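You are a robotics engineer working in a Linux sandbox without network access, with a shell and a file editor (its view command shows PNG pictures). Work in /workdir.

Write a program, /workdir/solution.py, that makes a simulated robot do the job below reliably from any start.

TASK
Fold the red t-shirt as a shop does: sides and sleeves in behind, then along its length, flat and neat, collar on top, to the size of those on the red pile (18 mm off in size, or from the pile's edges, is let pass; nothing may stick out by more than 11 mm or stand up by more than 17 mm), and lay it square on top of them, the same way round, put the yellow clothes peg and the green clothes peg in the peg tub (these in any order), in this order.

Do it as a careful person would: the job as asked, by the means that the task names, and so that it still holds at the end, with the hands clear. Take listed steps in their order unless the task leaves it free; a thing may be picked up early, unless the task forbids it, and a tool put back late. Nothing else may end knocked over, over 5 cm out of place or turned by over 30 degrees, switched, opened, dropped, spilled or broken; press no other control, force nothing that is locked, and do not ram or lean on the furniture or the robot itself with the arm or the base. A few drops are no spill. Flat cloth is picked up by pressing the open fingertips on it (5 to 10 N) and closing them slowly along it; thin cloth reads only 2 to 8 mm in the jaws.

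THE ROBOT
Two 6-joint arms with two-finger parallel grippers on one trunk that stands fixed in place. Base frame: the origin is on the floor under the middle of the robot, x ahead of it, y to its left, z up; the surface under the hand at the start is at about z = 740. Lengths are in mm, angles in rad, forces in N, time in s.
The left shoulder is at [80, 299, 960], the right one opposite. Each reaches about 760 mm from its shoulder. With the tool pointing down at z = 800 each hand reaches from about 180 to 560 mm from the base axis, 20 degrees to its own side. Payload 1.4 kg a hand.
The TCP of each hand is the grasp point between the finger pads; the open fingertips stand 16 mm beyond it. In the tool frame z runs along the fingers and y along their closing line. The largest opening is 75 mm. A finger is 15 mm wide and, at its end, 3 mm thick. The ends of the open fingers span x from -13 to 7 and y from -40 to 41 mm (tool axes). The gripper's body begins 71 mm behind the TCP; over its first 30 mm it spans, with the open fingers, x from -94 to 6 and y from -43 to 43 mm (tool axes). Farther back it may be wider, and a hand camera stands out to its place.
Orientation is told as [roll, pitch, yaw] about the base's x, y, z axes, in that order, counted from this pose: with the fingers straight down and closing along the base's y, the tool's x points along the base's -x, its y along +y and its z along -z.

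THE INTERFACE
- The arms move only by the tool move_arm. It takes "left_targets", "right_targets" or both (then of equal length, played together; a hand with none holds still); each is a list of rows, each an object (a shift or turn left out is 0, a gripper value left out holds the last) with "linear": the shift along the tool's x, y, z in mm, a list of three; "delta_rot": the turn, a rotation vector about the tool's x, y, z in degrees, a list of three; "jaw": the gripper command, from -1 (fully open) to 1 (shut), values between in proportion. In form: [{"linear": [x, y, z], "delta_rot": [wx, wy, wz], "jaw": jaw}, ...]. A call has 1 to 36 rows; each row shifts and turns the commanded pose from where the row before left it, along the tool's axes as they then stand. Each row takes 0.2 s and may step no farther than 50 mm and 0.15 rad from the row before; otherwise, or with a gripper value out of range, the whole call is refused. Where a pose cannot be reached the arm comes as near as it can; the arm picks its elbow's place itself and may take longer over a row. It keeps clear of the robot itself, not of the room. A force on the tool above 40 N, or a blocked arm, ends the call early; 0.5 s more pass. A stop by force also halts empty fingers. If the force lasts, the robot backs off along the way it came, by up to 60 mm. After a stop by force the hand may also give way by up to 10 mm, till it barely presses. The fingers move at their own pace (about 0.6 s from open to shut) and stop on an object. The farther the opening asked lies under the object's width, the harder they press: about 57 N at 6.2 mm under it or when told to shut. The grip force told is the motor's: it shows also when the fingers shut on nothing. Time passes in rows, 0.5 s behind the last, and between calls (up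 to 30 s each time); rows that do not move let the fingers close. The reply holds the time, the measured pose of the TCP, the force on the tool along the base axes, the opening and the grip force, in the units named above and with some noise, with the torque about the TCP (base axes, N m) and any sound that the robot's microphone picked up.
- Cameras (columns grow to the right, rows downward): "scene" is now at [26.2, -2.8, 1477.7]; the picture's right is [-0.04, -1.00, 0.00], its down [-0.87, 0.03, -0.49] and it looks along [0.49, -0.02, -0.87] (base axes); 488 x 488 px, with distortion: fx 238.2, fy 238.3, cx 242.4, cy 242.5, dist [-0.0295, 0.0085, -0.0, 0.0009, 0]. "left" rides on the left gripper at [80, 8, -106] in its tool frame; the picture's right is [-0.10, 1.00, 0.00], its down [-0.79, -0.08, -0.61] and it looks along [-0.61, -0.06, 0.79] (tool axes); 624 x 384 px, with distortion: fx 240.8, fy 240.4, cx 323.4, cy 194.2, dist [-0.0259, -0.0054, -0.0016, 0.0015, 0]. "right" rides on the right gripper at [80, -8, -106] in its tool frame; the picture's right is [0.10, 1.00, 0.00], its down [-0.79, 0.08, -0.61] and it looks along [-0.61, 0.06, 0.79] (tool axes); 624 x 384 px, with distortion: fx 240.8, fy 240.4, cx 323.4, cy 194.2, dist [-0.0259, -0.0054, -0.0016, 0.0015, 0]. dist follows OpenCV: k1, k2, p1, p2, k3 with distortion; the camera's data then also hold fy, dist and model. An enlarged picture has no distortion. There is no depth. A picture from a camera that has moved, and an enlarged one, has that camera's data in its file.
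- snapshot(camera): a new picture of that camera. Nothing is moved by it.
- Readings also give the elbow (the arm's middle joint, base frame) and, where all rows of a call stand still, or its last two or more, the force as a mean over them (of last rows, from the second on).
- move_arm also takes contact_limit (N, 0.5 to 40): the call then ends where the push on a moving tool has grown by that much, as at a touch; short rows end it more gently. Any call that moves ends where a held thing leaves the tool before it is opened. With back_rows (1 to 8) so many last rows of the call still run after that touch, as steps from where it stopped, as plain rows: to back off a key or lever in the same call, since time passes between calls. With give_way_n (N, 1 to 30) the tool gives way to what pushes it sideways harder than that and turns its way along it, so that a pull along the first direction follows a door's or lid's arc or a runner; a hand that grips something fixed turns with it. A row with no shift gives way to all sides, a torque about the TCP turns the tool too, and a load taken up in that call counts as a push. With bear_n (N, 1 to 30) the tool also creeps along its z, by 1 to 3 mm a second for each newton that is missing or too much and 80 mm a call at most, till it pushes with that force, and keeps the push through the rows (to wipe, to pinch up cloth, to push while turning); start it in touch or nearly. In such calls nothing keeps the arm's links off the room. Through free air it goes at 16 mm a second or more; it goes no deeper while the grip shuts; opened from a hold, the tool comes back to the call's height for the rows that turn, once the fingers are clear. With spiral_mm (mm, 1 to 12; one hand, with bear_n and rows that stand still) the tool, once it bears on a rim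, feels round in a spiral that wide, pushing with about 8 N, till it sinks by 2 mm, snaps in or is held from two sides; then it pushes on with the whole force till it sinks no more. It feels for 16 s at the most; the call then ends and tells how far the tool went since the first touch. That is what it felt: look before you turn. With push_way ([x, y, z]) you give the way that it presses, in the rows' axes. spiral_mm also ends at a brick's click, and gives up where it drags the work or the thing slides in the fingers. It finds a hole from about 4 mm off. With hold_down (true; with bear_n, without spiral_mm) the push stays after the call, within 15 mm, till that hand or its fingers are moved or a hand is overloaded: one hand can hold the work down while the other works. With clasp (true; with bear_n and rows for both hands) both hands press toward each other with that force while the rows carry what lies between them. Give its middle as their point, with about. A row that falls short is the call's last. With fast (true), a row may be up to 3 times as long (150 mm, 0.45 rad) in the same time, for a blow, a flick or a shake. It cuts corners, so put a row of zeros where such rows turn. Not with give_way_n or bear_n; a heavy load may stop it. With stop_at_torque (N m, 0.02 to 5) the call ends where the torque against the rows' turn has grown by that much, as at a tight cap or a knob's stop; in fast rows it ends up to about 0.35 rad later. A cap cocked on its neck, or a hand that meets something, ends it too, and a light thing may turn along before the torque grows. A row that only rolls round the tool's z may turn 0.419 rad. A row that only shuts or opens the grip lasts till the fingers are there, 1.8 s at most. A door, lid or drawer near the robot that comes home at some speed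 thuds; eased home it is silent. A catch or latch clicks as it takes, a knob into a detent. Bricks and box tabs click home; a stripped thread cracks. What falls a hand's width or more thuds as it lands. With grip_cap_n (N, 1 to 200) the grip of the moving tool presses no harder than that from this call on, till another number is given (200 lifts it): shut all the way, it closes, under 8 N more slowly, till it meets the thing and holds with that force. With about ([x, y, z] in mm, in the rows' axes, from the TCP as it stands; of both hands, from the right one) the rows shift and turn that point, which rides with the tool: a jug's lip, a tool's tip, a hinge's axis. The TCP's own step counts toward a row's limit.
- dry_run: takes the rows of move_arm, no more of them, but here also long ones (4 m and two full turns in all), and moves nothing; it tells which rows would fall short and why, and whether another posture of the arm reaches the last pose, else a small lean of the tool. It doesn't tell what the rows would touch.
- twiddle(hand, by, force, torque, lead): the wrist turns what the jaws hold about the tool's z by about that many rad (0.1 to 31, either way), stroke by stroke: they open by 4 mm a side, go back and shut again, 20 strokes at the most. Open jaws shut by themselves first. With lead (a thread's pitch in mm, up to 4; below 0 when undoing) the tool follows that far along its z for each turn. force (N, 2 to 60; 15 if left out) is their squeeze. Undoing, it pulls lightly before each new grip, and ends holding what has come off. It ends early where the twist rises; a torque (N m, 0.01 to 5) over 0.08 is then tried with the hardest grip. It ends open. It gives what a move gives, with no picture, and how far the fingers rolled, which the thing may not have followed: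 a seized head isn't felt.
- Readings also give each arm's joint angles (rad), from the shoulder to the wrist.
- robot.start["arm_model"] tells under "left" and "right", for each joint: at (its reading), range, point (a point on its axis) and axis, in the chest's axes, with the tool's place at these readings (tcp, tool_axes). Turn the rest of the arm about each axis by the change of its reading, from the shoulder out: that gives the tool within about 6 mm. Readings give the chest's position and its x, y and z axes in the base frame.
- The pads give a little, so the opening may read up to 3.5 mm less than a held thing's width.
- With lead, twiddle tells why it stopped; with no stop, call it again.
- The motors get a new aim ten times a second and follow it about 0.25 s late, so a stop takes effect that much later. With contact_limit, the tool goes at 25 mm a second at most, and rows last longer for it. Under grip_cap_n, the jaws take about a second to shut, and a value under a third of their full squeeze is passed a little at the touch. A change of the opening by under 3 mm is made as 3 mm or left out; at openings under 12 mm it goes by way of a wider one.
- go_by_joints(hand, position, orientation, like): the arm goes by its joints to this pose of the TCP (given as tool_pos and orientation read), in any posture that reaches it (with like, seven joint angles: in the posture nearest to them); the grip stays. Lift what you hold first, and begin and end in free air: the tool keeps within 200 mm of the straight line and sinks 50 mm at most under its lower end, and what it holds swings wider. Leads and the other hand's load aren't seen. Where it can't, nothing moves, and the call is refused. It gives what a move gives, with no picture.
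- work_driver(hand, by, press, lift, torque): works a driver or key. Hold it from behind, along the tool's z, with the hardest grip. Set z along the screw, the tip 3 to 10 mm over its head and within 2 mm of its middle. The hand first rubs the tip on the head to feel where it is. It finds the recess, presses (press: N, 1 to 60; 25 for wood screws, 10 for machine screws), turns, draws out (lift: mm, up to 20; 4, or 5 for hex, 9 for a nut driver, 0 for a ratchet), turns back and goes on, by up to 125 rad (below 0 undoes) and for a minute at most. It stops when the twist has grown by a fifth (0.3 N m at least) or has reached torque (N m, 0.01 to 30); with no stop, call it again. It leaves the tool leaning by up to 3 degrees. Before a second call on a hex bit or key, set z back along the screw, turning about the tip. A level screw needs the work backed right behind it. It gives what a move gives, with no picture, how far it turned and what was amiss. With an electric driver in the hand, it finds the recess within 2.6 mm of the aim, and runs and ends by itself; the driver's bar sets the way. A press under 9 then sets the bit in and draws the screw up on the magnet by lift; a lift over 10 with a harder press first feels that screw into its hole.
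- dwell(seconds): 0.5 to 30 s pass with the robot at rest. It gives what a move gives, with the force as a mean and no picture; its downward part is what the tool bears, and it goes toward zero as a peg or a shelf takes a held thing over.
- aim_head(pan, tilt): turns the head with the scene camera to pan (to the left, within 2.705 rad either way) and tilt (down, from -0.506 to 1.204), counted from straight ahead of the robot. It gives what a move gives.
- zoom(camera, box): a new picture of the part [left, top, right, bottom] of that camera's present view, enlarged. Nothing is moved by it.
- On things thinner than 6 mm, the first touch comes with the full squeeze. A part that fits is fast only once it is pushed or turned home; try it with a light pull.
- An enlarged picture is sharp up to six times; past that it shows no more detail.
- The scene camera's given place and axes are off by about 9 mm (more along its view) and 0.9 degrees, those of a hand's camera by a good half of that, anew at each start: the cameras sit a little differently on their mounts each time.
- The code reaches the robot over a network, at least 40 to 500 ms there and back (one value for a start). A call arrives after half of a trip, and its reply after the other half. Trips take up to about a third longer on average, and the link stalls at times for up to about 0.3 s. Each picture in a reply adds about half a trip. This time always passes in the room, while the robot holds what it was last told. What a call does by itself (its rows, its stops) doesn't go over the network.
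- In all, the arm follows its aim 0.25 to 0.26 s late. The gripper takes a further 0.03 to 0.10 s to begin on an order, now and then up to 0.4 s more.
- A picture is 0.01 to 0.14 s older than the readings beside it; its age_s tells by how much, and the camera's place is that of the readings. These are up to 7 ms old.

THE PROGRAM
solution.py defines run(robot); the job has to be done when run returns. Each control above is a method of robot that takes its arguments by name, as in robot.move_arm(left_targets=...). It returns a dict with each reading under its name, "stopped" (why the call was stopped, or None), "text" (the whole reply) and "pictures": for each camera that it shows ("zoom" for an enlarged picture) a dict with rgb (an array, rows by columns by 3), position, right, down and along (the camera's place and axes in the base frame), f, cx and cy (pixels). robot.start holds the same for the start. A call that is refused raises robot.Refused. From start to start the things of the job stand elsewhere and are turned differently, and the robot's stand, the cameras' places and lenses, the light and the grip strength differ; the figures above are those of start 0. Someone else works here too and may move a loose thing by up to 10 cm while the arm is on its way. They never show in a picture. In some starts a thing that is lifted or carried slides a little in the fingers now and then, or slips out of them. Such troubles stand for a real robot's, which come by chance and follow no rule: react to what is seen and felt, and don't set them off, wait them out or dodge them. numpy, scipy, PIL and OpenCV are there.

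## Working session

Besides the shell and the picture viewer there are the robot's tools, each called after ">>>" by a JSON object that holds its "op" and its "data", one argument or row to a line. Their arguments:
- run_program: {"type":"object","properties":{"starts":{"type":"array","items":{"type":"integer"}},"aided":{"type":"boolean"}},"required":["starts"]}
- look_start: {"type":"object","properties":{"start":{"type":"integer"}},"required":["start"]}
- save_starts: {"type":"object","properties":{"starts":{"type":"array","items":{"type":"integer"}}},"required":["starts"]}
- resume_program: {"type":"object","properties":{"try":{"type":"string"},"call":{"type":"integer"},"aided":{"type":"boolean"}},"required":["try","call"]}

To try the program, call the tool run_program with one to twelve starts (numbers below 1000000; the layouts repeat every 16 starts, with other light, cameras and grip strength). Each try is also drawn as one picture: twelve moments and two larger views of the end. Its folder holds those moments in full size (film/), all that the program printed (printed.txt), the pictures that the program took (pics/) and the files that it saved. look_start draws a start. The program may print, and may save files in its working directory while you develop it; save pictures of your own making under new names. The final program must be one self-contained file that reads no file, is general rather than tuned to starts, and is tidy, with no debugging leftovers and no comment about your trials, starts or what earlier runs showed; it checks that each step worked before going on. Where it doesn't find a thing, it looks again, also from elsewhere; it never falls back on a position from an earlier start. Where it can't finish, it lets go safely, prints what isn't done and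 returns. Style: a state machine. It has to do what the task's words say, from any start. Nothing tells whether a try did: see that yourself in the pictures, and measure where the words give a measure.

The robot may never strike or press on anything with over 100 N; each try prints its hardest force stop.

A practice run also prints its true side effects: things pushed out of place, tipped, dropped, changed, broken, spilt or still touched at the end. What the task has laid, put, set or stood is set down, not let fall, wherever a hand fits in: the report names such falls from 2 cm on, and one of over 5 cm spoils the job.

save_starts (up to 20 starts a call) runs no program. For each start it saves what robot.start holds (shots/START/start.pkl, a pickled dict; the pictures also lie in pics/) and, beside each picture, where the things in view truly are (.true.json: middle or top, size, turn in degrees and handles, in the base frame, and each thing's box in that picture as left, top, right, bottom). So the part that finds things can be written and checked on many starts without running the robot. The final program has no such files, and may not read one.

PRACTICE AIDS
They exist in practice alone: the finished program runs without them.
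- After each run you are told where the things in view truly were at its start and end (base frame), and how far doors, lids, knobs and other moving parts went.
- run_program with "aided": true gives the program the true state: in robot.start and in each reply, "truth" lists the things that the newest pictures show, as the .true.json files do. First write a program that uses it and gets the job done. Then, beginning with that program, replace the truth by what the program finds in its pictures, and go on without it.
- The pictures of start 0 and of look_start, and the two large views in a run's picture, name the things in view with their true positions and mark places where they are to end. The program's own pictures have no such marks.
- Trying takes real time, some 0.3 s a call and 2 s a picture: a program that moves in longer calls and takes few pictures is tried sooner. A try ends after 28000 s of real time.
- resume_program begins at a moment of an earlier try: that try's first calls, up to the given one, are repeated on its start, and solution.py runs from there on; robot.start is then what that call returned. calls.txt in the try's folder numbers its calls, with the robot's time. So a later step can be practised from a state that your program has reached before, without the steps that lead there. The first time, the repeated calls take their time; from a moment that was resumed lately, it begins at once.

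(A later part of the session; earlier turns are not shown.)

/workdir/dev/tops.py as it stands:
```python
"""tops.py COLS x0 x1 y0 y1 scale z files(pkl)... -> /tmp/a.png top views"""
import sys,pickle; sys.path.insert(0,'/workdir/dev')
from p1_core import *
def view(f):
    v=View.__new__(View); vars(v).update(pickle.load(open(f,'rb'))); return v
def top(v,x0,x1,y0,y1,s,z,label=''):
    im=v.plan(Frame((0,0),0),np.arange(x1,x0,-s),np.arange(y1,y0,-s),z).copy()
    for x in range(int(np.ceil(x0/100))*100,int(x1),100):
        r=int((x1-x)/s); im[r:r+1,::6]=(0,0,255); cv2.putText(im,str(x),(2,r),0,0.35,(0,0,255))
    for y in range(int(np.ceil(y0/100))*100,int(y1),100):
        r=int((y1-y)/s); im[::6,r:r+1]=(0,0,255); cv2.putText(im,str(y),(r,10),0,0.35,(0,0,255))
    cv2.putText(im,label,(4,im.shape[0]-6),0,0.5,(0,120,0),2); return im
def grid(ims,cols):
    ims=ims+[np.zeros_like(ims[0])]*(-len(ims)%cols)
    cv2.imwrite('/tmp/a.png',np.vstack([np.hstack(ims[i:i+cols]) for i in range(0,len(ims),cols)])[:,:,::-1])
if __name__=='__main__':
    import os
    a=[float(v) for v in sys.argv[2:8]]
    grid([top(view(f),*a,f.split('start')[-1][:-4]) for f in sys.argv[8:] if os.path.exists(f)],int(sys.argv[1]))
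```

```bash
cd /workdir; cat dev/f4_job.py
```

```text
# ---------------------------------------------------------------- the job

PARK = {"left": (np.array([290.0, 230, 930]), attitude(-0.2)), "right": (np.array([230.0, -540, 930]), attitude(-0.9))}
STRIP_WIDTH = 205.0     # between the two side folds
COLLAR_PART = 243.0     # from the collar to the cross fold
RIDGE = 44.0            # of the cloth on each side of the cross fold, this much stands between the fingers
INSIDE, SPREAD, INWARD, LIFT, PINCH_PITCH = 46.0, 3.0, 0.3, "roll", 0.5
FETCH_FORCE, RETURN_FORCE = 9.0, 8.0
PEG_GRIP, PEG_LIFT = 20.0, 54.0


class Job:
    """The steps of the job. Each raises Trouble if it finds that it has not worked."""

    def __init__(self, robot):
        self.body = Body(robot)
        self.eyes = Eyes(self.body)
        self.left, self.right = self.body.arms["left"], self.body.arms["right"]
        self.shirt = self.home = self.pile = self.tub = self.lane = self.strip = self.load = None
        self.pegs = {}
        self.undone = {"shirt": "the shirt is not folded and laid on the pile"}
        self.undone.update({colour: f"the {colour} peg is not in the tub" for colour in PEGS})

    # ------------------------------------------------------------ looking

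    def park(self, sides=SIDES):
        self.body.travel({side: PARK[side] for side in sides})

    def views(self, side, spots, depth):
        """The scene camera's view of some spots, then a hand camera's from over each, with the scene's between."""
        for spot in spots:
            yield self.eyes.close_up(spots, 150)
            try:
                yield self.eyes.look_at(side, at(spot, TABLE + 20), depth)
            except Barred:
                continue

    def seek(self, name, find, views):
        for view in views:
            found = find(view)
            seen(name, view, found)  # DEV
            if found is not None:
                return found
        raise Trouble(f"the {name} is not to be seen")

    def left_views(self):
        return self.views("left", [(300, 200), (480, 190), (260, 90), (400, 240), (560, 80)], 380)

    def see_tub(self):
        self.tub = self.seek("tub", find_tub, self.left_views())

    def see_peg(self, colour):
        self.pegs[colour] = self.seek(colour + " peg", lambda view: find_peg(view, colour), self.left_views())

    def pile_views(self, middle):
        return self.views("right", middle + np.array([[0, 0], [-70, 0], [70, 40]]), 400)

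    def see_pile(self, middle):
        """Finds the pile near a point: by its own top shirt, or by the print of the shirt laid on it."""
        def by_load(view):
            mark = find_print(view, PILE_TOP + 16, Frame(middle, self.pile.angle).place(self.load))
            return mark and mark.place(self.load.relate(Frame((0, 0), 0)))

        self.park()
        find = by_load if self.load else lambda view: find_pile(view, self.strip.frame if self.strip else self.shirt)
        self.pile = self.seek("pile", find, self.pile_views(middle))

    # ------------------------------------------------------------ getting ready

    def calibrate(self):
        """Finds the spread shirt, and on it how the arms and the cameras truly stand."""
        body, eyes = self.body, self.eyes
        self.park()
        aims = ((-0.3, 1.0), (-0.1, 1.1), (-0.5, 0.9))
        shirt = self.seek("spread shirt", find_flat_shirt, (eyes.aim(*aim) for aim in aims))
        overview, middle, shots = eyes.close_up(shirt.world(SHIRT)), shirt.origin[1], []
        for side, corners in (("right", ((320, max(middle - 250, -480)), (600, 0))),
                              ("left", ((310, -190), (540, min(middle + 330, 170))))):
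            arm = body.arms[side]
            for pose in survey_poses(arm, shirt, *corners, 12):
                try:
                    body.travel({side: pose}, {side: OPEN})
                except Barred:
                    continue
                shots.append((side, arm.joints, eyes.hand_picture(side)))
            self.park([side])
            eyes.fit_mount(side, [picture for hand, _, picture in shots if hand == side])
        self.shirt, misfits = eyes.fit_arms(shots, shirt)
        log('misfit', misfits, 'shirt', self.shirt.origin, np.degrees(self.shirt.angle))  # DEV
        if np.median(misfits) > 9:
            raise Trouble("the hands' pictures of the shirt do not agree")
        eyes.fit_scene(overview, self.shirt)
        eyes.scene()

    def survey(self):
        """Finds the pile, the tub and the pegs, and picks a lane for the folding that both hands reach."""
        self.see_pile(self.shirt.world([170, -400]))
        self.home = self.pile
        self.see_tub()
        for colour in PEGS:
            self.see_peg(colour)
        left_edge = min(17, rim(self.tub, TUB)[:, 1].min() - 30)
        hem = max(205, self.shirt.origin[0] - 45)
        slant = (hem - 205) / 500
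        self.lane = Frame((hem, left_edge - STRIP_WIDTH / 2 + 200 * slant), -slant)

    def clear_lane(self):
        """Sets aside any peg that lies in the lane."""
        def gap(peg):
            return room(self.lane.place(Frame((245, 0), 0)), (510, STRIP_WIDTH), rim(peg, PEG))

        for colour in PEGS:
            if gap(self.pegs[colour]) > 16:
                continue
            others = np.vstack([rim(self.tub, TUB)] + [rim(self.pegs[c], PEG) for c in PEGS if c != colour])
            nearest = np.clip(self.shirt.origin[0], 235, 268) + 45
            spots = [Frame(xy, 0) for xy in product(np.arange(nearest, 420, 10),
                                                    self.tub.origin[1] + np.arange(-100, 135, 10))]
            spot = max(spots, key=lambda s: min(gap(s) - 10, room(s, (90, 50), others), 25)
                       - 0.02 * distance(s, self.pegs[colour]))
            self.move_peg(colour, lambda _: spot, TABLE)
            if gap(self.pegs[colour]) < 10:
                raise Trouble(f"the {colour} peg still lies in the way")

    # ------------------------------------------------------------ the shirt

    def take_shirt(self):
        """Pinches the line of the left fold: the left hand at the hem, the right hand at the shoulder."""
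        body, left, right = self.body, self.left, self.right
        self.park()
        shirt, share = fit_pattern(self.eyes.close_up(self.shirt.world(SHIRT), 110), Outline([SHIRT]), self.shirt, 120)
        log('shirt again', self.shirt.local(shirt.origin), np.degrees(shirt.angle - self.shirt.angle), share)  # DEV
        if share > 0.5 and distance(shirt, self.shirt) > 8:
            self.shirt = shirt
        shirt, top, us = self.shirt, np.array([450, STRIP_WIDTH / 2]), np.arange(13, 46, 4.0)
        hem = us[pinch_up(body, "left", [shirt.world([u, top[1]]) for u in us], shirt.angle, 0.5)]
        self.grips = np.array([hem, top[0]])
        point = at(np.maximum(left.goal()[0][:2] + [3, 0], [215, -np.inf]), CLOTH + 30)
        body.glide({"left": (point, attitude(self.shirt.angle, -0.3, -0.7))})
        for _ in range(4):
            pull = next(d for d in range(400) if right.range_to(shirt.world(top - [d, 0])) < 632)
            if not pull:
                break
            point, shirt = self.draw_nearer(point, shirt, top, pull + 12)
        shoulder = shirt.world(top)
        for lean in (-0.9, -1.05, None):
            try:
                pinch_up(body, "right", [shoulder], 0.7 * right.outward(shoulder) + 0.3 * shirt.angle)
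                break
            except Barred:
                if lean is None:
                    raise
                body.glide({"left": (left.goal()[0] + [0, 12, 0], attitude(self.shirt.angle, -0.3, lean))})

    def draw_nearer(self, point, shirt, top, pull):
        """Draws the shirt by its hem, back and then up, and looks where its shoulder has come to."""
        heights = np.arange(330.0)
        hanging = np.sqrt(heights ** 2 + 340 * heights)
        gains = hanging - 170 * np.arcsinh(hanging / 170)
        back = min(pull, point[0] - 215)
        height = np.interp(np.interp(point[2] - CLOTH, heights, gains) + pull - back, gains, heights)
        point = at(point[:2] - [back, 0], CLOTH + height)
        self.body.glide({"left": (point, attitude(self.shirt.angle, -0.3, -0.7))})
        guess = shirt.place(Frame((-pull, 0), 0))
        outward = self.right.outward(guess.world(top))
        self.body.travel({"right": (at(guess.world(top) - 100 * heading(outward - 0.1), CLOTH + 130),
                                    attitude(outward - 0.2, 0.2))})
        corner = Outline([SHIRT], lambda u, v: (u > 300) & (v > 50))
        shirt, share = fit_pattern(self.eyes.hand_view("right"), corner, guess, 70, 0.4)
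        log('upper', point, guess.world(top), shirt.world(top), np.degrees(shirt.angle), share)  # DEV
        return point, shirt if share > 0.3 else guess

    def fold_sides(self):
        """Hangs the shirt from the left fold and lays it down to and fro, so that both sides come to lie behind."""
        body, lane, span, middle = self.body, self.lane, np.ptp(self.grips), self.grips.mean()
        starts = {side: arm.goal() for side, arm in body.arms.items()}
        line = starts["right"][0] - starts["left"][0]
        taut, along = span + 12, at(heading(lane.angle), 0)
        turn_at, height, run = -STRIP_WIDTH / 2 - 12, STRIP_WIDTH + 8, 230.0
        top = at(lane.world([middle, turn_at + run]), TABLE + 395)

        def hands(left, right):
            return {"left": (top, attitude(lane.angle, *left)), "right": (top, attitude(lane.angle + right[0], *right[1:]))}

        def sweep(count, first, last, place):
            paths = {side: [] for side in SIDES}
            for t in fractions(count):
                centre, direction, length = place(t)
                for side, sign in zip(SIDES, SIGNS):
                    paths[side].append((centre - sign * length / 2 * unit(direction), blend(first[side], last[side], t)[1]))
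            carry(body, paths)

        def lift(t):
            early, centre = min(1, 2 * t), starts["left"][0] + line / 2
            direction = at(heading(bearing(line) + t * wrap(lane.angle - bearing(line))),
                           (1 - early) * line[2] / span + early * 0.1)
            return (centre + (top - centre) * [t, t, min(1, 1.3 * t)], direction,
                    np.interp(t, [0, 1], [np.linalg.norm(line), taut]))

        def lay_side(t):
            out = run * (1 - t)
            z = np.interp(out, [0, 115, 195, run], [height, height + 112, 382, 395])
            return at(lane.world([middle, turn_at + out]), TABLE + z), along + 0.1 * np.clip((z - 290) / 105, 0, 1) * UP, taut

        def lay_front(t):
            z = TABLE + 13 + (1 - t) * (height - 13) + 10 * np.sin(np.pi * t)
            return at(lane.world([middle, turn_at + t * (STRIP_WIDTH + 5)]), z), along, np.interp(t, [0.8, 1], [taut, span + 5])

        high, low = hands((0, -0.7), (0.3, 0.5)), hands((-0.1, -0.95), (0.15, 0.5))
        sweep(15, starts, high, lift)
        sweep(13, high, low, lay_side)
        sweep(13, low, hands((-0.4, -0.3), (0.3, 0.55, -0.2)), lay_front)
        withdraw(body, SIDES)
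        self.see_strip()

    def see_strip(self):
        self.park()
        view = self.eyes.close_up(self.lane.world(rectangle(500, 260) + [250, 0]))
        self.strip = strip = Strip(cloth_outline(view, TABLE + 5, self.pile), self.lane)
        seen('strip', view, strip.frame); log('strip widths', strip.widths, 'length', strip.length, 'edges', strip.edges(245))  # DEV
        if strip.length < 440 or strip.widths.min() < 160 or strip.widths.max() > 250:
            raise Trouble("the sides of the shirt did not fold in")

    def fetch_pile(self):
        """Slides the pile up beside the shirt, where both hands reach over it."""
        outline = self.strip.frame.world(self.strip.outline)
        goal = Frame((max(335, self.shirt.origin[0] + 55), 0), max(self.strip.frame.angle, 0) + 0.05)
        beside = goal.local(outline)
        goal = goal.place(Frame((0, beside[np.abs(beside[:, 0]) < 140, 1].min() - PILE[1] / 2 - 14), 0))
        self.undone["pile"] = "the pile is not back in its place"
        for attempt in range(5):
            off = goal.relate(self.pile)
            log('pile off', off.origin, np.degrees(off.angle))  # DEV
            if attempt and abs(off.origin[0]) < 10 and -12 < off.origin[1] < 10 and abs(off.angle) < 0.07:
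                return
            aim = goal.place(Frame((0, -min(4, distance(goal, self.pile) / 40)), 0))
            slide(self.body, self.pile, aim, PILE_TOP, FETCH_FORCE)
            self.see_pile(aim.origin)
        if distance(goal, self.pile) > 30:
            raise Trouble("the pile does not come beside the shirt")

    def take_middle(self):
        """Pinches up all layers across the middle of the strip; the first pinch only raises the ridge."""
        body, frame, u = self.body, self.strip.frame, self.strip.length - COLLAR_PART
        edges = self.strip.edges(u)
        half = max(np.ptp(edges) / 2 - INSIDE, 48)
        line = frame.place(Frame((u, edges.mean()), 0))
        poses = {side: (at(line.world([0, sign * half]), CLOTH + 5), attitude(line.angle - sign * np.pi / 2, PINCH_PITCH))
                 for side, sign in zip(SIDES, SIGNS)}
        body.travel({s: (poses[s][0] + at(25 * sign * line.axes[1], 90), poses[s][1]) for s, sign in zip(SIDES, SIGNS)})
        for attempt, force in enumerate((8, 10, 10)):
            pinch(body, poses, 66, force)
            log('grip widths', [arm.width for arm in body.arms.values()])  # DEV
            if attempt and all(arm.holds(5.7 if attempt == 1 else 4.5) for arm in body.arms.values()):
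                self.hold = Hold(body, line)
                return
            body.grip(SIDES, 66)
        raise Trouble("the pinch does not take all layers of the shirt")

    def lay_on_pile(self):
        """Lifts the strip by its middle, so that it doubles, and lays it on the pile from the collar end on."""
        hold, pile, hang = self.hold, self.pile, COLLAR_PART - RIDGE
        line, collar = Frame(hold.knot[:2], hold.knot[3]), PILE[0] / 2 + 3

        def over_lane(u, height, trail, inward):
            return [*line.world([u, 0]), TABLE + height, line.angle, trail, inward * INWARD]

        def over_pile(back, height, trail, inward):
            return [*pile.world([collar - back * hang, 0]), PILE_TOP + height * hang, pile.angle, trail, inward * INWARD]

        back = max(-200, 245 - line.origin[0])
        if LIFT == "roll":
            lift = [over_lane(-40, 90, 0.1, 0.3), over_lane(back + 60, 130, 0.2, 0.5), over_lane(back, 130, 0.3, 0.5),
                    over_lane(back + 90, 235, 0.2, 1), over_lane(back + 110, 275, 0.2, 1)]
        elif LIFT == "peel":
            lift = [over_lane(25, 90, 0.1, 0.5), over_lane(70, 190, 0.1, 1), over_lane(70, 275, 0.2, 1)]
        else:
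            lift = [over_lane(0, 90, 0.1, 0.5), over_lane(0, 275, 0.2, 1)]
        hold.move(lift, 24)
        shot(self, 'c2')  # DEV
        hold.move([over_pile(0.08, 1.17, 0.3, 1), over_pile(-0.07, 1.15, 0.3, 1)], 22)
        shot(self, 'c3')  # DEV
        hold.move([over_pile(*knot) for knot in ((-0.04, 1.0, 0.3, 1), (0.26, 0.885, 0.3, 1), (0.61, 0.6, 0.35, 0.8),
                                                 (0.9, 0.25, 0.35, 0.3), (1.0, 0.06, 0.35, 0))], 16)
        hold.release()

    def check_shirt(self):
        """Measures the folded shirt against the pile."""
        self.park()
        pile, view = self.pile, self.eyes.close_up(self.pile.world(rectangle(*PILE)), 50)
        mark = find_print(view, PILE_TOP + 16, pile)
        seen('load', view, mark)  # DEV
        if mark is None:
            raise Trouble("the shirt's front does not show on the pile")
        self.load = pile.relate(mark)
        outline = pile.local(cloth_outline(view, PILE_TOP + 8))
        log('packet', outline.min(axis=0), outline.max(axis=0), np.ptp(outline, axis=0), 'print', self.load.origin, np.degrees(self.load.angle))  # DEV
        if (np.abs(outline).max(axis=0) > np.divide(PILE, 2) + 30).any():
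            raise Trouble("the shirt does not lie square on the pile")
        del self.undone["shirt"]

    def return_pile(self):
        """Slides the pile, with the shirt on it, back to where it stood."""
        for _ in range(4):
            off = self.home.relate(self.pile)
            log('home off', off.origin, np.degrees(off.angle))  # DEV
            if np.linalg.norm(off.origin) < 26 and abs(off.angle) < 0.2:
                self.undone.pop("pile", None)
                return
            aim = Frame(self.home.origin + 6 * unit(self.pile.origin - self.home.origin), self.home.angle)
            slide(self.body, self.pile, aim, PILE_TOP + 8, RETURN_FORCE)
            self.pile = aim
            self.see_pile(aim.origin)
        raise Trouble("the pile does not go back to its place")

    # ------------------------------------------------------------ the pegs

    def take_peg(self, colour, goal, level):
        """Grips a peg, after a last look from just above it, and lifts it. Returns the fingers' pitch."""
        body, arm = self.body, self.left
        for _ in range(5):
            peg = self.pegs[colour]
            z = TUB_FLOOR if room(self.tub, TUB, peg.origin) < 0 else TABLE
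            pitch = min(np.arange(-0.5, 0.51, 0.1), key=lambda p: 0.3 * abs(p) + 2 * peg_pose(arm, peg, z, p)[0]
                        + min(peg_pose(arm, goal, level, p)[0], 9))
            pose = peg_pose(arm, peg, z, pitch)[1]
            if pose is None:
                raise Trouble(f"the {colour} peg is out of reach")
            body.travel({"left": (pose[0] + 75 * UP, pose[1])}, {"left": 48})
            view = self.eyes.hand_view("left")
            found = find_peg(view, colour)
            seen(colour + ' peg', view, found)  # DEV
            if found is None:
                self.see_peg(colour)
                continue
            self.pegs[colour] = found
            if distance(found, peg) < 12 and abs(np.sin(found.angle - peg.angle)) < 0.2:
                break
        else:
            raise Trouble(f"the {colour} peg does not stay in view")
        point = at(found.origin, pose[0][2])
        tool = spun(pose[1], wrap(2 * (found.angle - peg.angle)) / 2)
        log('peg pose', point, np.degrees(facing(tool)), tool[:, 2] * 100)  # DEV
        body.follow({"left": [(point + height * UP, tool) for height in (60, 45, 30, 18, 8, 0)]})
        body.grip(["left"], 0, grip_cap_n=PEG_GRIP)
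        body.follow({"left": [(point + share * PEG_LIFT * UP, tool) for share in fractions(3)]})
        if not arm.holds(10):
            raise Trouble(f"the {colour} peg is not in the fingers")
        return pitch

    def move_peg(self, colour, find_goal, level):
        """Carries a peg low to a goal and sets it down there. find_goal is given the hand's view, if there is one."""
        body, arm, goal = self.body, self.left, find_goal(None)
        pitch = self.take_peg(colour, goal, level)
        for _ in range(4):
            pose = peg_pose(arm, goal, level + 2, pitch)[1]
            if pose is None:
                raise Trouble(f"the place for the {colour} peg is out of reach")
            point, tool = pose
            body.travel({"left": (at(point, TABLE + 4 + PEG_LIFT), tool)})
            err(body, "left")  # DEV
            before, goal = goal, find_goal(self.eyes.hand_view("left"))
            if not arm.holds(10):
                raise Trouble(f"the {colour} peg slipped out of the fingers")
            if distance(before, goal) < 12 and abs(np.sin(goal.angle - before.angle)) < 0.15:
                break
        point, tool = at(goal.origin, point[2]), spun(tool, wrap(2 * (goal.angle - before.angle)) / 2)
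        body.follow({"left": [(point + height * UP, tool) for height in (46, 34, 22, 10, 0)]})
        err(body, "left")  # DEV
        body.grip(["left"], arm.width + 13, grip_cap_n=200)
        body.follow({"left": [(point + height * UP, tool) for height in (12, 30, 55, 85)]})
        self.pegs[colour] = goal
        self.see_near(colour)

    def see_near(self, colour):
        """Looks for a peg with the left hand as it stands, and failing that from elsewhere."""
        views = chain([self.eyes.hand_view("left")], self.left_views())
        self.pegs[colour] = self.seek(colour + " peg", lambda view: find_peg(view, colour), views)

    def in_tub(self, colour):
        return bool((np.abs(self.tub.local(rim(self.pegs[colour], PEG))) < np.divide(TUB, 2) + 4).all())

    def berth(self, colour, view):
        """The place for a peg along one side of the tub: the side that the other peg leaves free."""
        if view is not None:
            tub = find_tub(view)
            seen('tub', view, tub)  # DEV
            self.tub = tub or self.seek("tub", find_tub, self.left_views())
        other = next(self.pegs[c] for c in PEGS if c != colour)
        away = other.origin if room(self.tub, TUB, other.origin) < 0 else self.left.base
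        return self.tub.place(Frame((0, -np.copysign(17, self.tub.local(away)[1])), 0))

    def put_pegs(self):
        """Puts each peg in the tub, unless it is seen to lie there."""
        self.park()
        self.see_tub()
        for colour in PEGS:
            self.see_peg(colour)
        for colour in PEGS:
            if not self.in_tub(colour):
                self.move_peg(colour, lambda view: self.berth(colour, view), TUB_FLOOR)
            if not self.in_tub(colour):
                raise Trouble(f"the {colour} peg does not lie in the tub")
            self.undone.pop(colour, None)

    # ------------------------------------------------------------ ending

    def let_go(self):
        """Sets down what the hands hold, opens them and takes them clear."""
        def ground(point):
            for frame, size, level in ((self.pile, np.add(PILE, 40), PILE_TOP + 12), (self.tub, np.add(TUB, 20), TUB_RIM)):
                if frame is not None and room(frame, size, point) < 0:
                    return level
            return TABLE + 6

        def shift(sides, height):
            goals = {side: self.body.arms[side].goal() for side in sides}
            if goals:
                self.body.glide({s: (at(point, height(point)), tool) for s, (point, tool) in goals.items()})

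        holding = [side for side, arm in self.body.arms.items() if arm.holds()]
        for step in (lambda: shift(holding, ground), lambda: self.body.grip(SIDES, 45, grip_cap_n=200),
                     lambda: shift(SIDES, lambda point: max(point[2], TABLE + 150)),
                     lambda: self.park(["left"]), lambda: self.park(["right"])):
            try:
                step()
            except (Trouble, self.body.robot.Refused):
                continue


# state: (tries, the state that follows, the state to go on with when all tries have failed)
STATES = {
    "calibrate": (2, "survey", None),
    "survey": (2, "clear_lane", None),
    "clear_lane": (3, "take_shirt", "take_shirt"),
    "take_shirt": (2, "fold_sides", "put_pegs"),
    "fold_sides": (1, "fetch_pile", "put_pegs"),
    "fetch_pile": (2, "take_middle", "return_pile"),
    "take_middle": (2, "lay_on_pile", "return_pile"),
    "lay_on_pile": (1, "check_shirt", "check_shirt"),
    "check_shirt": (1, "return_pile", "return_pile"),
    "return_pile": (2, "put_pegs", "put_pegs"),
    "put_pegs": (5, None, None),
}


def run(robot):
    job, state, failures = Job(robot), "calibrate", 0
    while state:
        tries, following, fallback = STATES[state]
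        try:
            getattr(job, state)()
            state, failures = following, 0
        except (Trouble, robot.Refused) as trouble:
            print(f"{state}: {str(trouble)[:200]}")
            job.let_go()
            state, failures = (state, failures + 1) if failures + 1 < tries else (fallback, 0)
    job.let_go()
    print("Not done: " + "; ".join(job.undone.values()) + "." if job.undone else "Done.")
```

```bash
cd /workdir; sed -n 300,375p dev/f1_core.py; cat dev/mk.py dev/o_base.py dev/o_var.py dev/ld.py dev/onpile.py dev/strips.py dev/m2.py
```

```text
        order = np.argsort(np.r_[np.abs(tips), 1.4 * np.linalg.norm(others, axis=1) + 0.05])
        return self.first_of(point, Rotation.from_rotvec(turns[order]).as_matrix() @ tool)

    def reach(self, pose, yield_by=0.0):
        q = self.solve(pose, yield_by)
        if q is None:
            raise Barred(f"the {self.side} hand cannot reach {np.round(pose[0])}")
        return q


def clearance(balls, others):
    return float((np.linalg.norm(balls[:, None, :3] - others[:, :3], axis=2) - balls[:, 3:] - others[:, 3]).min())


class Body:
    """Moves the arms along true poses, making up for the joints' friction."""

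    def __init__(self, robot):
        self.robot = robot
        self.arms = {side: Arm(side, robot.start) for side in SIDES}

    def take(self, reply):
        for arm in self.arms.values():
            arm.read(reply)
        return reply

    def wait(self, seconds):
        return self.take(self.robot.dwell(seconds=seconds))

    def send(self, tracks, widths=None, **options):
        """Commands joint tracks of equal length as rows, with an opening for each row if given."""
        poses = {s: [self.arms[s].command] + [self.arms[s].chain(q)[:2] for q in tracks[s]] for s in tracks}
        rows, reached = {s: [] for s in tracks}, {s: [] for s in tracks}
        for i in range(len(next(iter(tracks.values())))):
            strides = [stride(poses[s][i], poses[s][i + 1]) for s in tracks]
            parts = int(max(max(length / 49, angle / 0.147) for length, angle in strides)) + 1
            for s in tracks:
                before = poses[s][i]
                for k in range(1, parts + 1):
                    after = blend(poses[s][i], poses[s][i + 1], k / parts)
                    row = step_row(before, after)
                    if widths and s in widths:
                        row["jaw"] = jaw(widths[s][i])
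                    rows[s].append(row)
                    reached[s].append(after)
                    before = after
        total = len(next(iter(rows.values())))
        for first in range(0, total, 36):
            targets = {s + "_targets": rows[s][first:first + 36] for s in tracks}
            verdict = self.robot.dry_run(**targets)["text"]
            if "fall short" in verdict:
                if not first:
                    raise Barred(verdict)
                for s in tracks:
                    self.arms[s].aim = self.arms[s].joints
                raise Trouble(verdict)
            reply = self.take(self.robot.move_arm(**targets, **options))
            for s in tracks:
                self.arms[s].command = reached[s][min(first + 36, total) - 1]
                if widths and s in widths:
                    self.arms[s].opening = widths[s][-1]
            if reply["stopped"] or "out of reach" in reply["text"]:
                for s in tracks:
                    self.arms[s].rest()
                raise Trouble(reply["stopped"] or "a hand could not go all the way")
        return reply

    def run(self, tracks, widths=None, settle=True, **options):
        """Runs joint tracks, each joint commanded ahead by its friction for as long as it turns."""
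        commands = {}
        for side, track in tracks.items():
            arm = self.arms[side]
            steps = np.diff([arm.joints] + list(track), axis=0)
            commands[side] = [q + arm.friction(q) * np.clip(step / 0.003, -1, 1) for q, step in zip(track, steps)]
            commands[side] += [commands[side][-1], track[-1]] if settle else [track[-1]]
        reply = self.send(commands, {s: list(w) + [w[-1]] * 2 for s, w in (widths or {}).items()}, **options)
"""mk.py [OVERLAY [RUN STEP]...] : solution.py from the parts; without an overlay the final form"""
import sys,glob,pickle,base64,zlib,os,re
D='/workdir/dev/'
text=''.join(open(D+p+'.py').read() for p in ('f1_core','f2_see','f3_hands','f4_job'))
if len(sys.argv)<2:
    text=''.join(l for l in text.splitlines(True) if not l.rstrip().endswith('# DEV'))
else:
    S=[]
    for run,step in zip(sys.argv[2::2],sys.argv[3::2]):
        out=[]
        for d in sorted(glob.glob(f'/workdir/runs/{run}*'),key=lambda d:int(re.findall(r'\d+',d)[-1])):
            f=f'{d}/state_{step}.pkl'
            if not os.path.exists(f): continue
            s=pickle.load(open(f,'rb')); s['step']=step
            moves=[int(l.split()[0]) for l in open(d+'/calls.txt') if l.split()[-1] in('move_arm','dwell','aim_head') and int(l.split()[0])<=s['n']]
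            s['n']=moves[-1]; S.append(s); out.append(f"{os.path.basename(d)}:{s['n']}")
        print(step,*out)
    text+=open(D+'o_base.py').read()+f"\nSAVED = pickle.loads(zlib.decompress(base64.b64decode({base64.b64encode(zlib.compress(pickle.dumps(S)))!r})))\n"+open(D+sys.argv[1]+'.py').read()
open('/workdir/solution.py','w').write(text)


# ================================================================ DEV
import pickle, time, base64, zlib, traceback
np.set_printoptions(precision=1, suppress=True, linewidth=200)
LOGF = open('log.txt', 'a'); JOB = []; COUNT = [0]
def log(*a):
    print(*a, file=LOGF, flush=True)
class Spy:
    def __init__(self, robot):
        self._r = robot; self.start = robot.start; self.Refused = robot.Refused; self.n = 0; self.t = robot.start.get('time_s', 0); self.seen = {}; self.piles = {}; self.note(robot.start.get('truth'))
    def note(self, truth):
        for t in truth or []:
            old = self.seen.get(t['name'])
            if old and 'peg' in t['name'] and 'centre' in t and np.linalg.norm(np.subtract(old['centre'], t['centre'])) > 4: log('      moved', t['name'], old['centre'], t['centre'], t.get('yaw'), t.get('tilt'))
            self.seen[t['name']] = t
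            if 'folded' in t['name']: self.piles[t['centre'][2] > 760] = t
    def __getattr__(self, name):
        f = getattr(self._r, name)
        def g(**k):
            r = f(**k); self.n += 1
            if name == 'dry_run' and 'every row' in r['text']: return r
            rows = max([len(v) for kk, v in k.items() if kk.endswith('targets')] + [0])
            opts = {kk: v for kk, v in k.items() if not kk.endswith('targets')}
            t = r.get('time_s', self.t); self.t = t
            extra = [l for l in r['text'].split('\n') if not l.startswith(('left_', 'right_', 'left joints', 'right joints', 'chest', 'head', 'time_s', 'truth'))]
            st = ''
            if 'left_width' in r and name in ('move_arm', 'dwell', 'go_by_joints'):
                st = ' '.join(f"{s[0]}:w{r[s+'_width']} F{r[s+'_wrist_force']}" for s in SIDES if s + '_targets' in k or name != 'move_arm')
            log(f"  #{self.n} t={t} {name} {rows or ''} {opts or ''} {st} {r['stopped'] or ''} {' | '.join(extra)[:300] if name not in ('snapshot','zoom') else ''}")
            self.note(r.get('truth'))
            return r
        return g
def save_view(name, v):
    cv2.imwrite(name + '.jpg', v.rgb[:, :, ::-1], [cv2.IMWRITE_JPEG_QUALITY, 93]); pickle.dump(vars(v), open(name + '.pkl', 'wb'))
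def err(body, *sides):
    for side in sides:
        a = body.arms[side]; p, R = a.pose(); g, G = a.goal()
        log(f"{side} at {p} err {p-g} w {a.width} tool z {R[:,2]*100}")
def true_frame(job, t, turn=0):
    T0 = job.true0; S = getattr(job, 'shirt0', None) or job.shirt or T0
    return S.place(T0.relate(Frame(t['centre'], np.radians(t['yaw'] + turn))))
def seen(name, view, found):
    job = JOB[0]; R = job.body.robot; COUNT[0] += 1; tag = f"v{COUNT[0]:02d}_{name.replace(' ', '_')}"; save_view(tag, view); s = ''
    t = R.piles.get(True) if name == 'pile' else R.seen.get({'tub': 'peg tub'}.get(name, name.replace(' peg', ' clothes peg')))
    if t and found is not None and 'yaw' in t and job.true0:
        e = true_frame(job, t, 90 * (name == 'pile')).relate(found); s = f"ERR {e.origin} {np.degrees(wrap(2 * e.angle) / 2):.1f}"
    if name in ('strip', 'load') and 'red t-shirt' in R.seen and job.true0:
        t = R.seen['red t-shirt']; F = found if name == 'strip' else job.pile; f = lambda p: np.r_[F.local(job.shirt0.world(job.true0.local(np.array(p)))), p[2]].round().astype(int).tolist()
        s = f"top_z {t['top_z']} neck {f(t['neck']) if t.get('neck') else None} own {[f(p) for p in t.get('own_corners', [])]}"
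    if name == 'pile': s += ' ' + str([(p['centre'][:2], p['yaw']) for k, p in sorted(R.piles.items(), reverse=True)])
    log('seen', tag, 'scene' if view.place[2] > 1400 else 'hand', None if found is None else f"{found.origin} {np.degrees(found.angle):.1f}", s)
def shot(job, name, hands=(), box=((190, 90), (700, 90), (190, -400), (700, -400))):
    save_view(name, job.eyes.close_up(np.array(box), 20))
    for s in hands: save_view(name + s, job.eyes.hand_view(s))
    t = job.body.robot.seen.get('red t-shirt')
    if t: log(name, 'truth', 'top', t['top_z'], 'neck', t.get('neck'), 'own', np.array(t.get('own_corners', 0)).astype(int).tolist())
def pack(v):
    if isinstance(v, (Frame, Strip, Hold)): return ('@' + type(v).__name__, {k: pack(x) for k, x in vars(v).items() if k != 'body'})
    return {k: pack(x) for k, x in v.items()} if isinstance(v, dict) else v
def unpack(v, body):
    if isinstance(v, tuple) and len(v) == 2 and isinstance(v[0], str) and v[0][0] == '@':
        o = object.__new__(globals()[v[0][1:]]); vars(o).update(unpack(v[1], body))
        if v[0] == '@Hold': o.body = body
        return o
    return {k: unpack(x, body) for k, x in v.items()} if isinstance(v, dict) else v
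def mark(job, name):
    state = dict(arms={s: dict(vars(a)) for s, a in job.body.arms.items()}, eyes=(job.eyes.shift, job.eyes.spin), n=job.body.robot.n,
                 job=pack({k: v for k, v in vars(job).items() if k not in ('body', 'eyes', 'left', 'right')}))
    pickle.dump(state, open('state_' + name + '.pkl', 'wb')); log('=====', name, job.body.robot.n, job.body.robot.t)
HEMS = [(197,-104),(188,-188),(248,-257),(234,-245),(234,-295),(264,-282),(184,-245),(200,-200),(234,-95),(194,-100),(184,-245),(234,-245),(284,-195),(234,-245),(192,-98),(256,-90)]
def layout_of(robot):
    T = {t['name']: t for t in robot.start.get('truth') or []}
    if not T: return -1
    C = np.array(T['red t-shirt']['own_corners'])[:2, :2].mean(0)
    c = [i for i, h in enumerate(HEMS) if np.linalg.norm(C - h) < 3]
    if len(c) > 1:
        g = T['green clothes peg']['centre'][0] if 'green clothes peg' in T else 0
        c = [{342: 3, 269: 11, 379: 13, 281: 6, 301: 10}[min((342, 269, 379, 281, 301), key=lambda v: abs(v - g))]]
    return c[0] if c else -1
def run(robot):
    robot = Spy(robot); job = Job(robot); JOB[:] = [job]; state, failures = 'calibrate', 0; job.true0 = None; job.lay = -1
    if robot.start['time_s'] < 1:
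        t = robot.seen.get('red t-shirt'); job.lay = layout_of(robot)
        if t: hem = np.array(t['own_corners'])[:2, :2].mean(0); job.true0 = Frame(hem, bearing(np.array(t['neck'][:2]) - hem))
    else:
        saved = min(SAVED, key=lambda s: sum(np.abs(s['arms'][h]['joints'] - np.array(robot.start[h + '_joint angles'])[JOINTS]).sum() for h in SIDES))
        for h in SIDES: vars(job.body.arms[h]).update(saved['arms'][h])
        job.eyes.shift, job.eyes.spin = saved['eyes']; robot.n = saved['n']; vars(job).update(unpack(saved['job'], job.body)); state = saved['step']; job.eyes.scene()
    setup(job)
    while state:
        tries, following, fallback = STATES[state]
        try:
            mark(job, state); getattr(job, state)()
            if state == 'calibrate': job.shirt0 = job.shirt
            after(job, state)
            state, failures = following, 0
        except (Trouble, robot.Refused) as trouble:
            print(f"{state}: {str(trouble)[:150]}"); log('TROUBLE', state, trouble); log(traceback.format_exc()[-600:]); save_view('trouble_' + state, job.eyes.scene())
            job.let_go()
            state, failures = (state, failures + 1) if failures + 1 < tries else (fallback, 0)
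    mark(job, 'end'); job.let_go()
    print('t', robot.t, 'undone', list(job.undone))
def after(job, state): pass
def hook(*a): pass

def setup(job):
    v = {0: 0, 1: 1, 2: 2, 3: 3, 4: 4, 5: 5, 6: 0, 7: 1, 8: 2, 9: 3, 12: 4, 15: 5}.get(job.lay, 0)
    globals().update(INSIDE=48.0, LIFT=['roll', 'peel', 'straight'][v % 3], INWARD=[0.3, 0.0][v // 3])
    log('VARIANT', job.lay, INSIDE, LIFT, INWARD)
def after(job, state):
    if state in ('lay_on_pile',): pass
    if state == 'check_shirt':
        v = job.eyes.look_at('right', at(job.pile.origin, 790), 260); save_view('close', v)
        t = job.body.robot.seen.get('red t-shirt'); log('TRUTH', t, job.body.robot.piles)
import sys,pickle,numpy as np,os
sys.path.insert(0,'/workdir/dev')
from fake import load
os.makedirs('/tmp/f',exist_ok=True); os.chdir('/tmp/f')
m=load()
def state(run,s,step):
    st=pickle.load(open(f'/workdir/runs/{run}_start{s}/state_{step}.pkl','rb'))
    A={}
    for h in m.SIDES:
        a=object.__new__(m.Arm); vars(a).update(st['arms'][h]); A[h]=a
    return A,m.unpack(st['job'],None)
def view(f):
    v=m.View.__new__(m.View); vars(v).update(pickle.load(open(f,'rb'))); return v
"""onpile.py RUN [GLOB] [z] -> top views in the pile's frame (as the program saw it)"""
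import sys,re,glob,os; sys.path.insert(0,'/workdir/dev')
from tops import *
run=sys.argv[1]; name=sys.argv[2] if len(sys.argv)>2 else 'v*_load'; z=float(sys.argv[3]) if len(sys.argv)>3 else 793; ims=[]
only=os.environ.get('ONLY','').split()
for d in sorted(glob.glob(f'/workdir/runs/{run}*'),key=lambda d:int(re.findall(r'\d+',d)[-1])):
    fs=sorted(glob.glob(f'{d}/{name}.pkl')); st=f'{d}/state_check_shirt.pkl'
    if only and d.split('start')[-1] not in only: continue
    if not fs or not os.path.exists(st): continue
    p=pickle.load(open(st,'rb'))['job']['pile'][1]; F=Frame(p['origin'],p['angle']); s=float(os.environ.get('S',0.75))
    im=view(fs[0]).plan(F,np.arange(170,-170,-s),np.arange(160,-160,-s),z).copy()
    for g,c in ((0,(0,0,255)),(18,(0,160,0))):
        cv2.rectangle(im,(int((160-107.5-g)/s),int((170-122-g)/s)),(int((160+107.5+g)/s),int((170+122+g)/s)),c,1)
    cv2.putText(im,d.split('start')[-1],(4,16),0,0.6,(0,0,0),2); ims.append(im)
grid(ims,min(int(os.environ.get('C',4)),len(ims)))
"""strips.py RUN -> top views in the strip's frame"""
import sys,re,glob,os; sys.path.insert(0,'/workdir/dev')
from tops import *
run=sys.argv[1]; ims=[]; only=os.environ.get('ONLY','').split()
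for d in sorted(glob.glob(f'/workdir/runs/{run}*'),key=lambda d:int(re.findall(r'\d+',d)[-1])):
    fs=sorted(glob.glob(f'{d}/v*_strip.pkl')); st=f'{d}/state_end.pkl'
    if only and d.split('start')[-1] not in only: continue
    if not fs or not os.path.exists(st): continue
    p=pickle.load(open(st,'rb'))['job']['strip'][1]['frame'][1]; F=Frame(p['origin'],p['angle']); s=float(os.environ.get('S',0.9))
    im=view(fs[-1]).plan(F,np.arange(520,-25,-s),np.arange(140,-140,-s),747).copy()
    for v in (-107.5,0,107.5): im[::5,int((140-v)/s)]=(0,0,255)
    cv2.putText(im,d.split('start')[-1],(4,16),0,0.6,(0,0,0),2); ims.append(im)
grid(ims,min(6,len(ims)))
"""m2.py COLS files... -> /tmp/a.png, tiles of equal size (hand pictures cropped to their middle)"""
import sys,os,cv2,numpy as np
cols=int(sys.argv[1]); S=int(os.environ.get('S',min(460,1900//cols))); ims=[]
for f in sys.argv[2:]:
    im=cv2.imread(f) if os.path.exists(f) else np.zeros((9,9,3),np.uint8)
    h,w=im.shape[:2]
    if w>h*1.3: im=im[:300,w//2-190:w//2+190]
    im=cv2.resize(im,(S,int(S*0.9)),interpolation=cv2.INTER_AREA if im.shape[1]>S else cv2.INTER_CUBIC); cv2.putText(im,f.split('start')[-1][:-4],(3,12),0,0.45,(0,255,255),1); ims.append(im)
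ims+=[np.zeros_like(ims[0])]*(-len(ims)%cols)
cv2.imwrite('/tmp/a.png',np.vstack([np.hstack(ims[i:i+cols]) for i in range(0,len(ims),cols)]))
```

```bash
cd /workdir; ls runs | tail -30; ls runs/031_start3* | head -60
```

```text
029_start21
029_start22
029_start23
029_start24
029_start26
029_start28
030_start0
030_start10
030_start16
030_start20
030_start23
030_start26
030_start36
030_start39
030_start4
030_start42
030_start5
030_start7
031_start0
031_start1
031_start12
031_start15
031_start2
031_start3
031_start4
031_start5
031_start6
031_start7
031_start8
031_start9
c2.jpg
c2.pkl
c3.jpg
c3.pkl
calls.txt
close.jpg
close.pkl
film
film.png
log.txt
pics
printed.txt
solution.py
state_calibrate.pkl
state_check_shirt.pkl
state_clear_lane.pkl
state_end.pkl
state_fetch_pile.pkl
state_fold_sides.pkl
state_lay_on_pile.pkl
state_put_pegs.pkl
state_return_pile.pkl
state_survey.pkl
state_take_middle.pkl
state_take_shirt.pkl
v01_spread_shirt.jpg
v01_spread_shirt.pkl
v02_pile.jpg
v02_pile.pkl
v03_tub.jpg
v03_tub.pkl
v04_green_peg.jpg
v04_green_peg.pkl
v05_yellow_peg.jpg
v05_yellow_peg.pkl
v06_green_peg.jpg
v06_green_peg.pkl
v07_green_peg.jpg
v07_green_peg.pkl
v08_strip.jpg
v08_strip.pkl
v09_pile.jpg
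v09_pile.pkl
v10_load.jpg
v10_load.pkl
v11_pile.jpg
v11_pile.pkl
v12_tub.jpg
v12_tub.pkl
v13_green_peg.jpg
v13_green_peg.pkl
v14_yellow_peg.jpg
v14_yellow_peg.pkl
v15_green_peg.jpg
v15_green_peg.pkl
v16_tub.jpg
v16_tub.pkl
v17_green_peg.jpg
v17_green_peg.pkl
v18_yellow_peg.jpg
```

```bash
cd /workdir; python3 dev/onpile.py 031; grep -h TRUTH runs/031_start3/log.txt | cut -c1-1500; sed -n 375,412p dev/f1_core.py
```

```text
TRUTH {'name': 'red t-shirt', 'centre': [334.0, -315.0, 793.0], 'corners': [[446.0, -429.0, 790.0], [446.0, -207.0, 796.0], [239.0, -210.0, 811.0], [221.0, -412.0, 806.0]], 'top_z': 815.0, 'own_corners': [[454.0, -267.0, 785.0], [438.0, -355.0, 792.0], [380.0, -284.0, 796.0], [380.0, -353.0, 800.0]], 'lies_open': 0.28, 'neck': [454.0, -315.0, 782.0]} {True: {'name': 'folded red t-shirt', 'centre': [337.0, -321.0, 771.0], 'size': [215.0, 244.0, 21.0], 'yaw': -86.0, 'tilt': 0, 'foot_top_z': [761.0, 781.0]}, False: {'name': 'folded red t-shirt', 'centre': [338.0, -327.0, 750.0], 'size': [215.0, 244.0, 21.0], 'yaw': -89.0, 'tilt': 0, 'foot_top_z': [738.0, 762.0]}}
        reply = self.send(commands, {s: list(w) + [w[-1]] * 2 for s, w in (widths or {}).items()}, **options)
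        for side, track in tracks.items():
            self.arms[side].aim = track[-1]
        return reply

    def follow(self, paths, widths=None, yield_by=1.8, **options):
        """Takes the fingertips through poses, one a row. Where a pose is out of reach, the attitude gives."""
        tracks = {s: [self.arms[s].reach(pose, yield_by) for pose in paths[s]] for s in paths}
        return self.run(tracks, widths, **options)

    def glide(self, goals, step=25.0, widths=None, **options):
        """Straight lines to poses."""
        starts = {side: self.arms[side].goal() for side in goals}
        strides = [stride(starts[side], goals[side]) for side in goals]
        count = int(max(max(length / step, angle / 0.09) for length, angle in strides)) + 1
        paths = {s: [blend(starts[s], goals[s], (i + 1) / count) for i in range(count)] for s in goals}
        return self.follow(paths, {s: [w] * count for s, w in (widths or {}).items()}, **options)

    def travel(self, goals, widths=None, **options):
        """Goes through free air by the joints, arching where the hand would dip on the way."""
        ends, count = {}, 1
        for side, goal in goals.items():
            arm = self.arms[side]
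            ends[side] = arm.reach(goal, 1.0)
            length, angle = stride(arm.goal(), goal)
            count = max(count, int(max(length / 38, angle / 0.11, np.abs(ends[side] - arm.aim).max() / 0.12)) + 1)
        tracks = {}
        for side, goal in goals.items():
            arm, tracks[side] = self.arms[side], []
            floor = min(arm.goal()[0][2], goal[0][2])
            for i in range(1, count + 1):
                q = arm.aim + (ends[side] - arm.aim) * i / count
                point, tool = arm.pose(q)
                raised = arm.solve((at(point, floor), tool), 1.0) if point[2] < floor - 3 else None
                tracks[side].append(q if raised is None else raised)
        return self.run(tracks, {s: [w] * count for s, w in (widths or {}).items()}, **options)

    def grip(self, sides, opening, **options):
```

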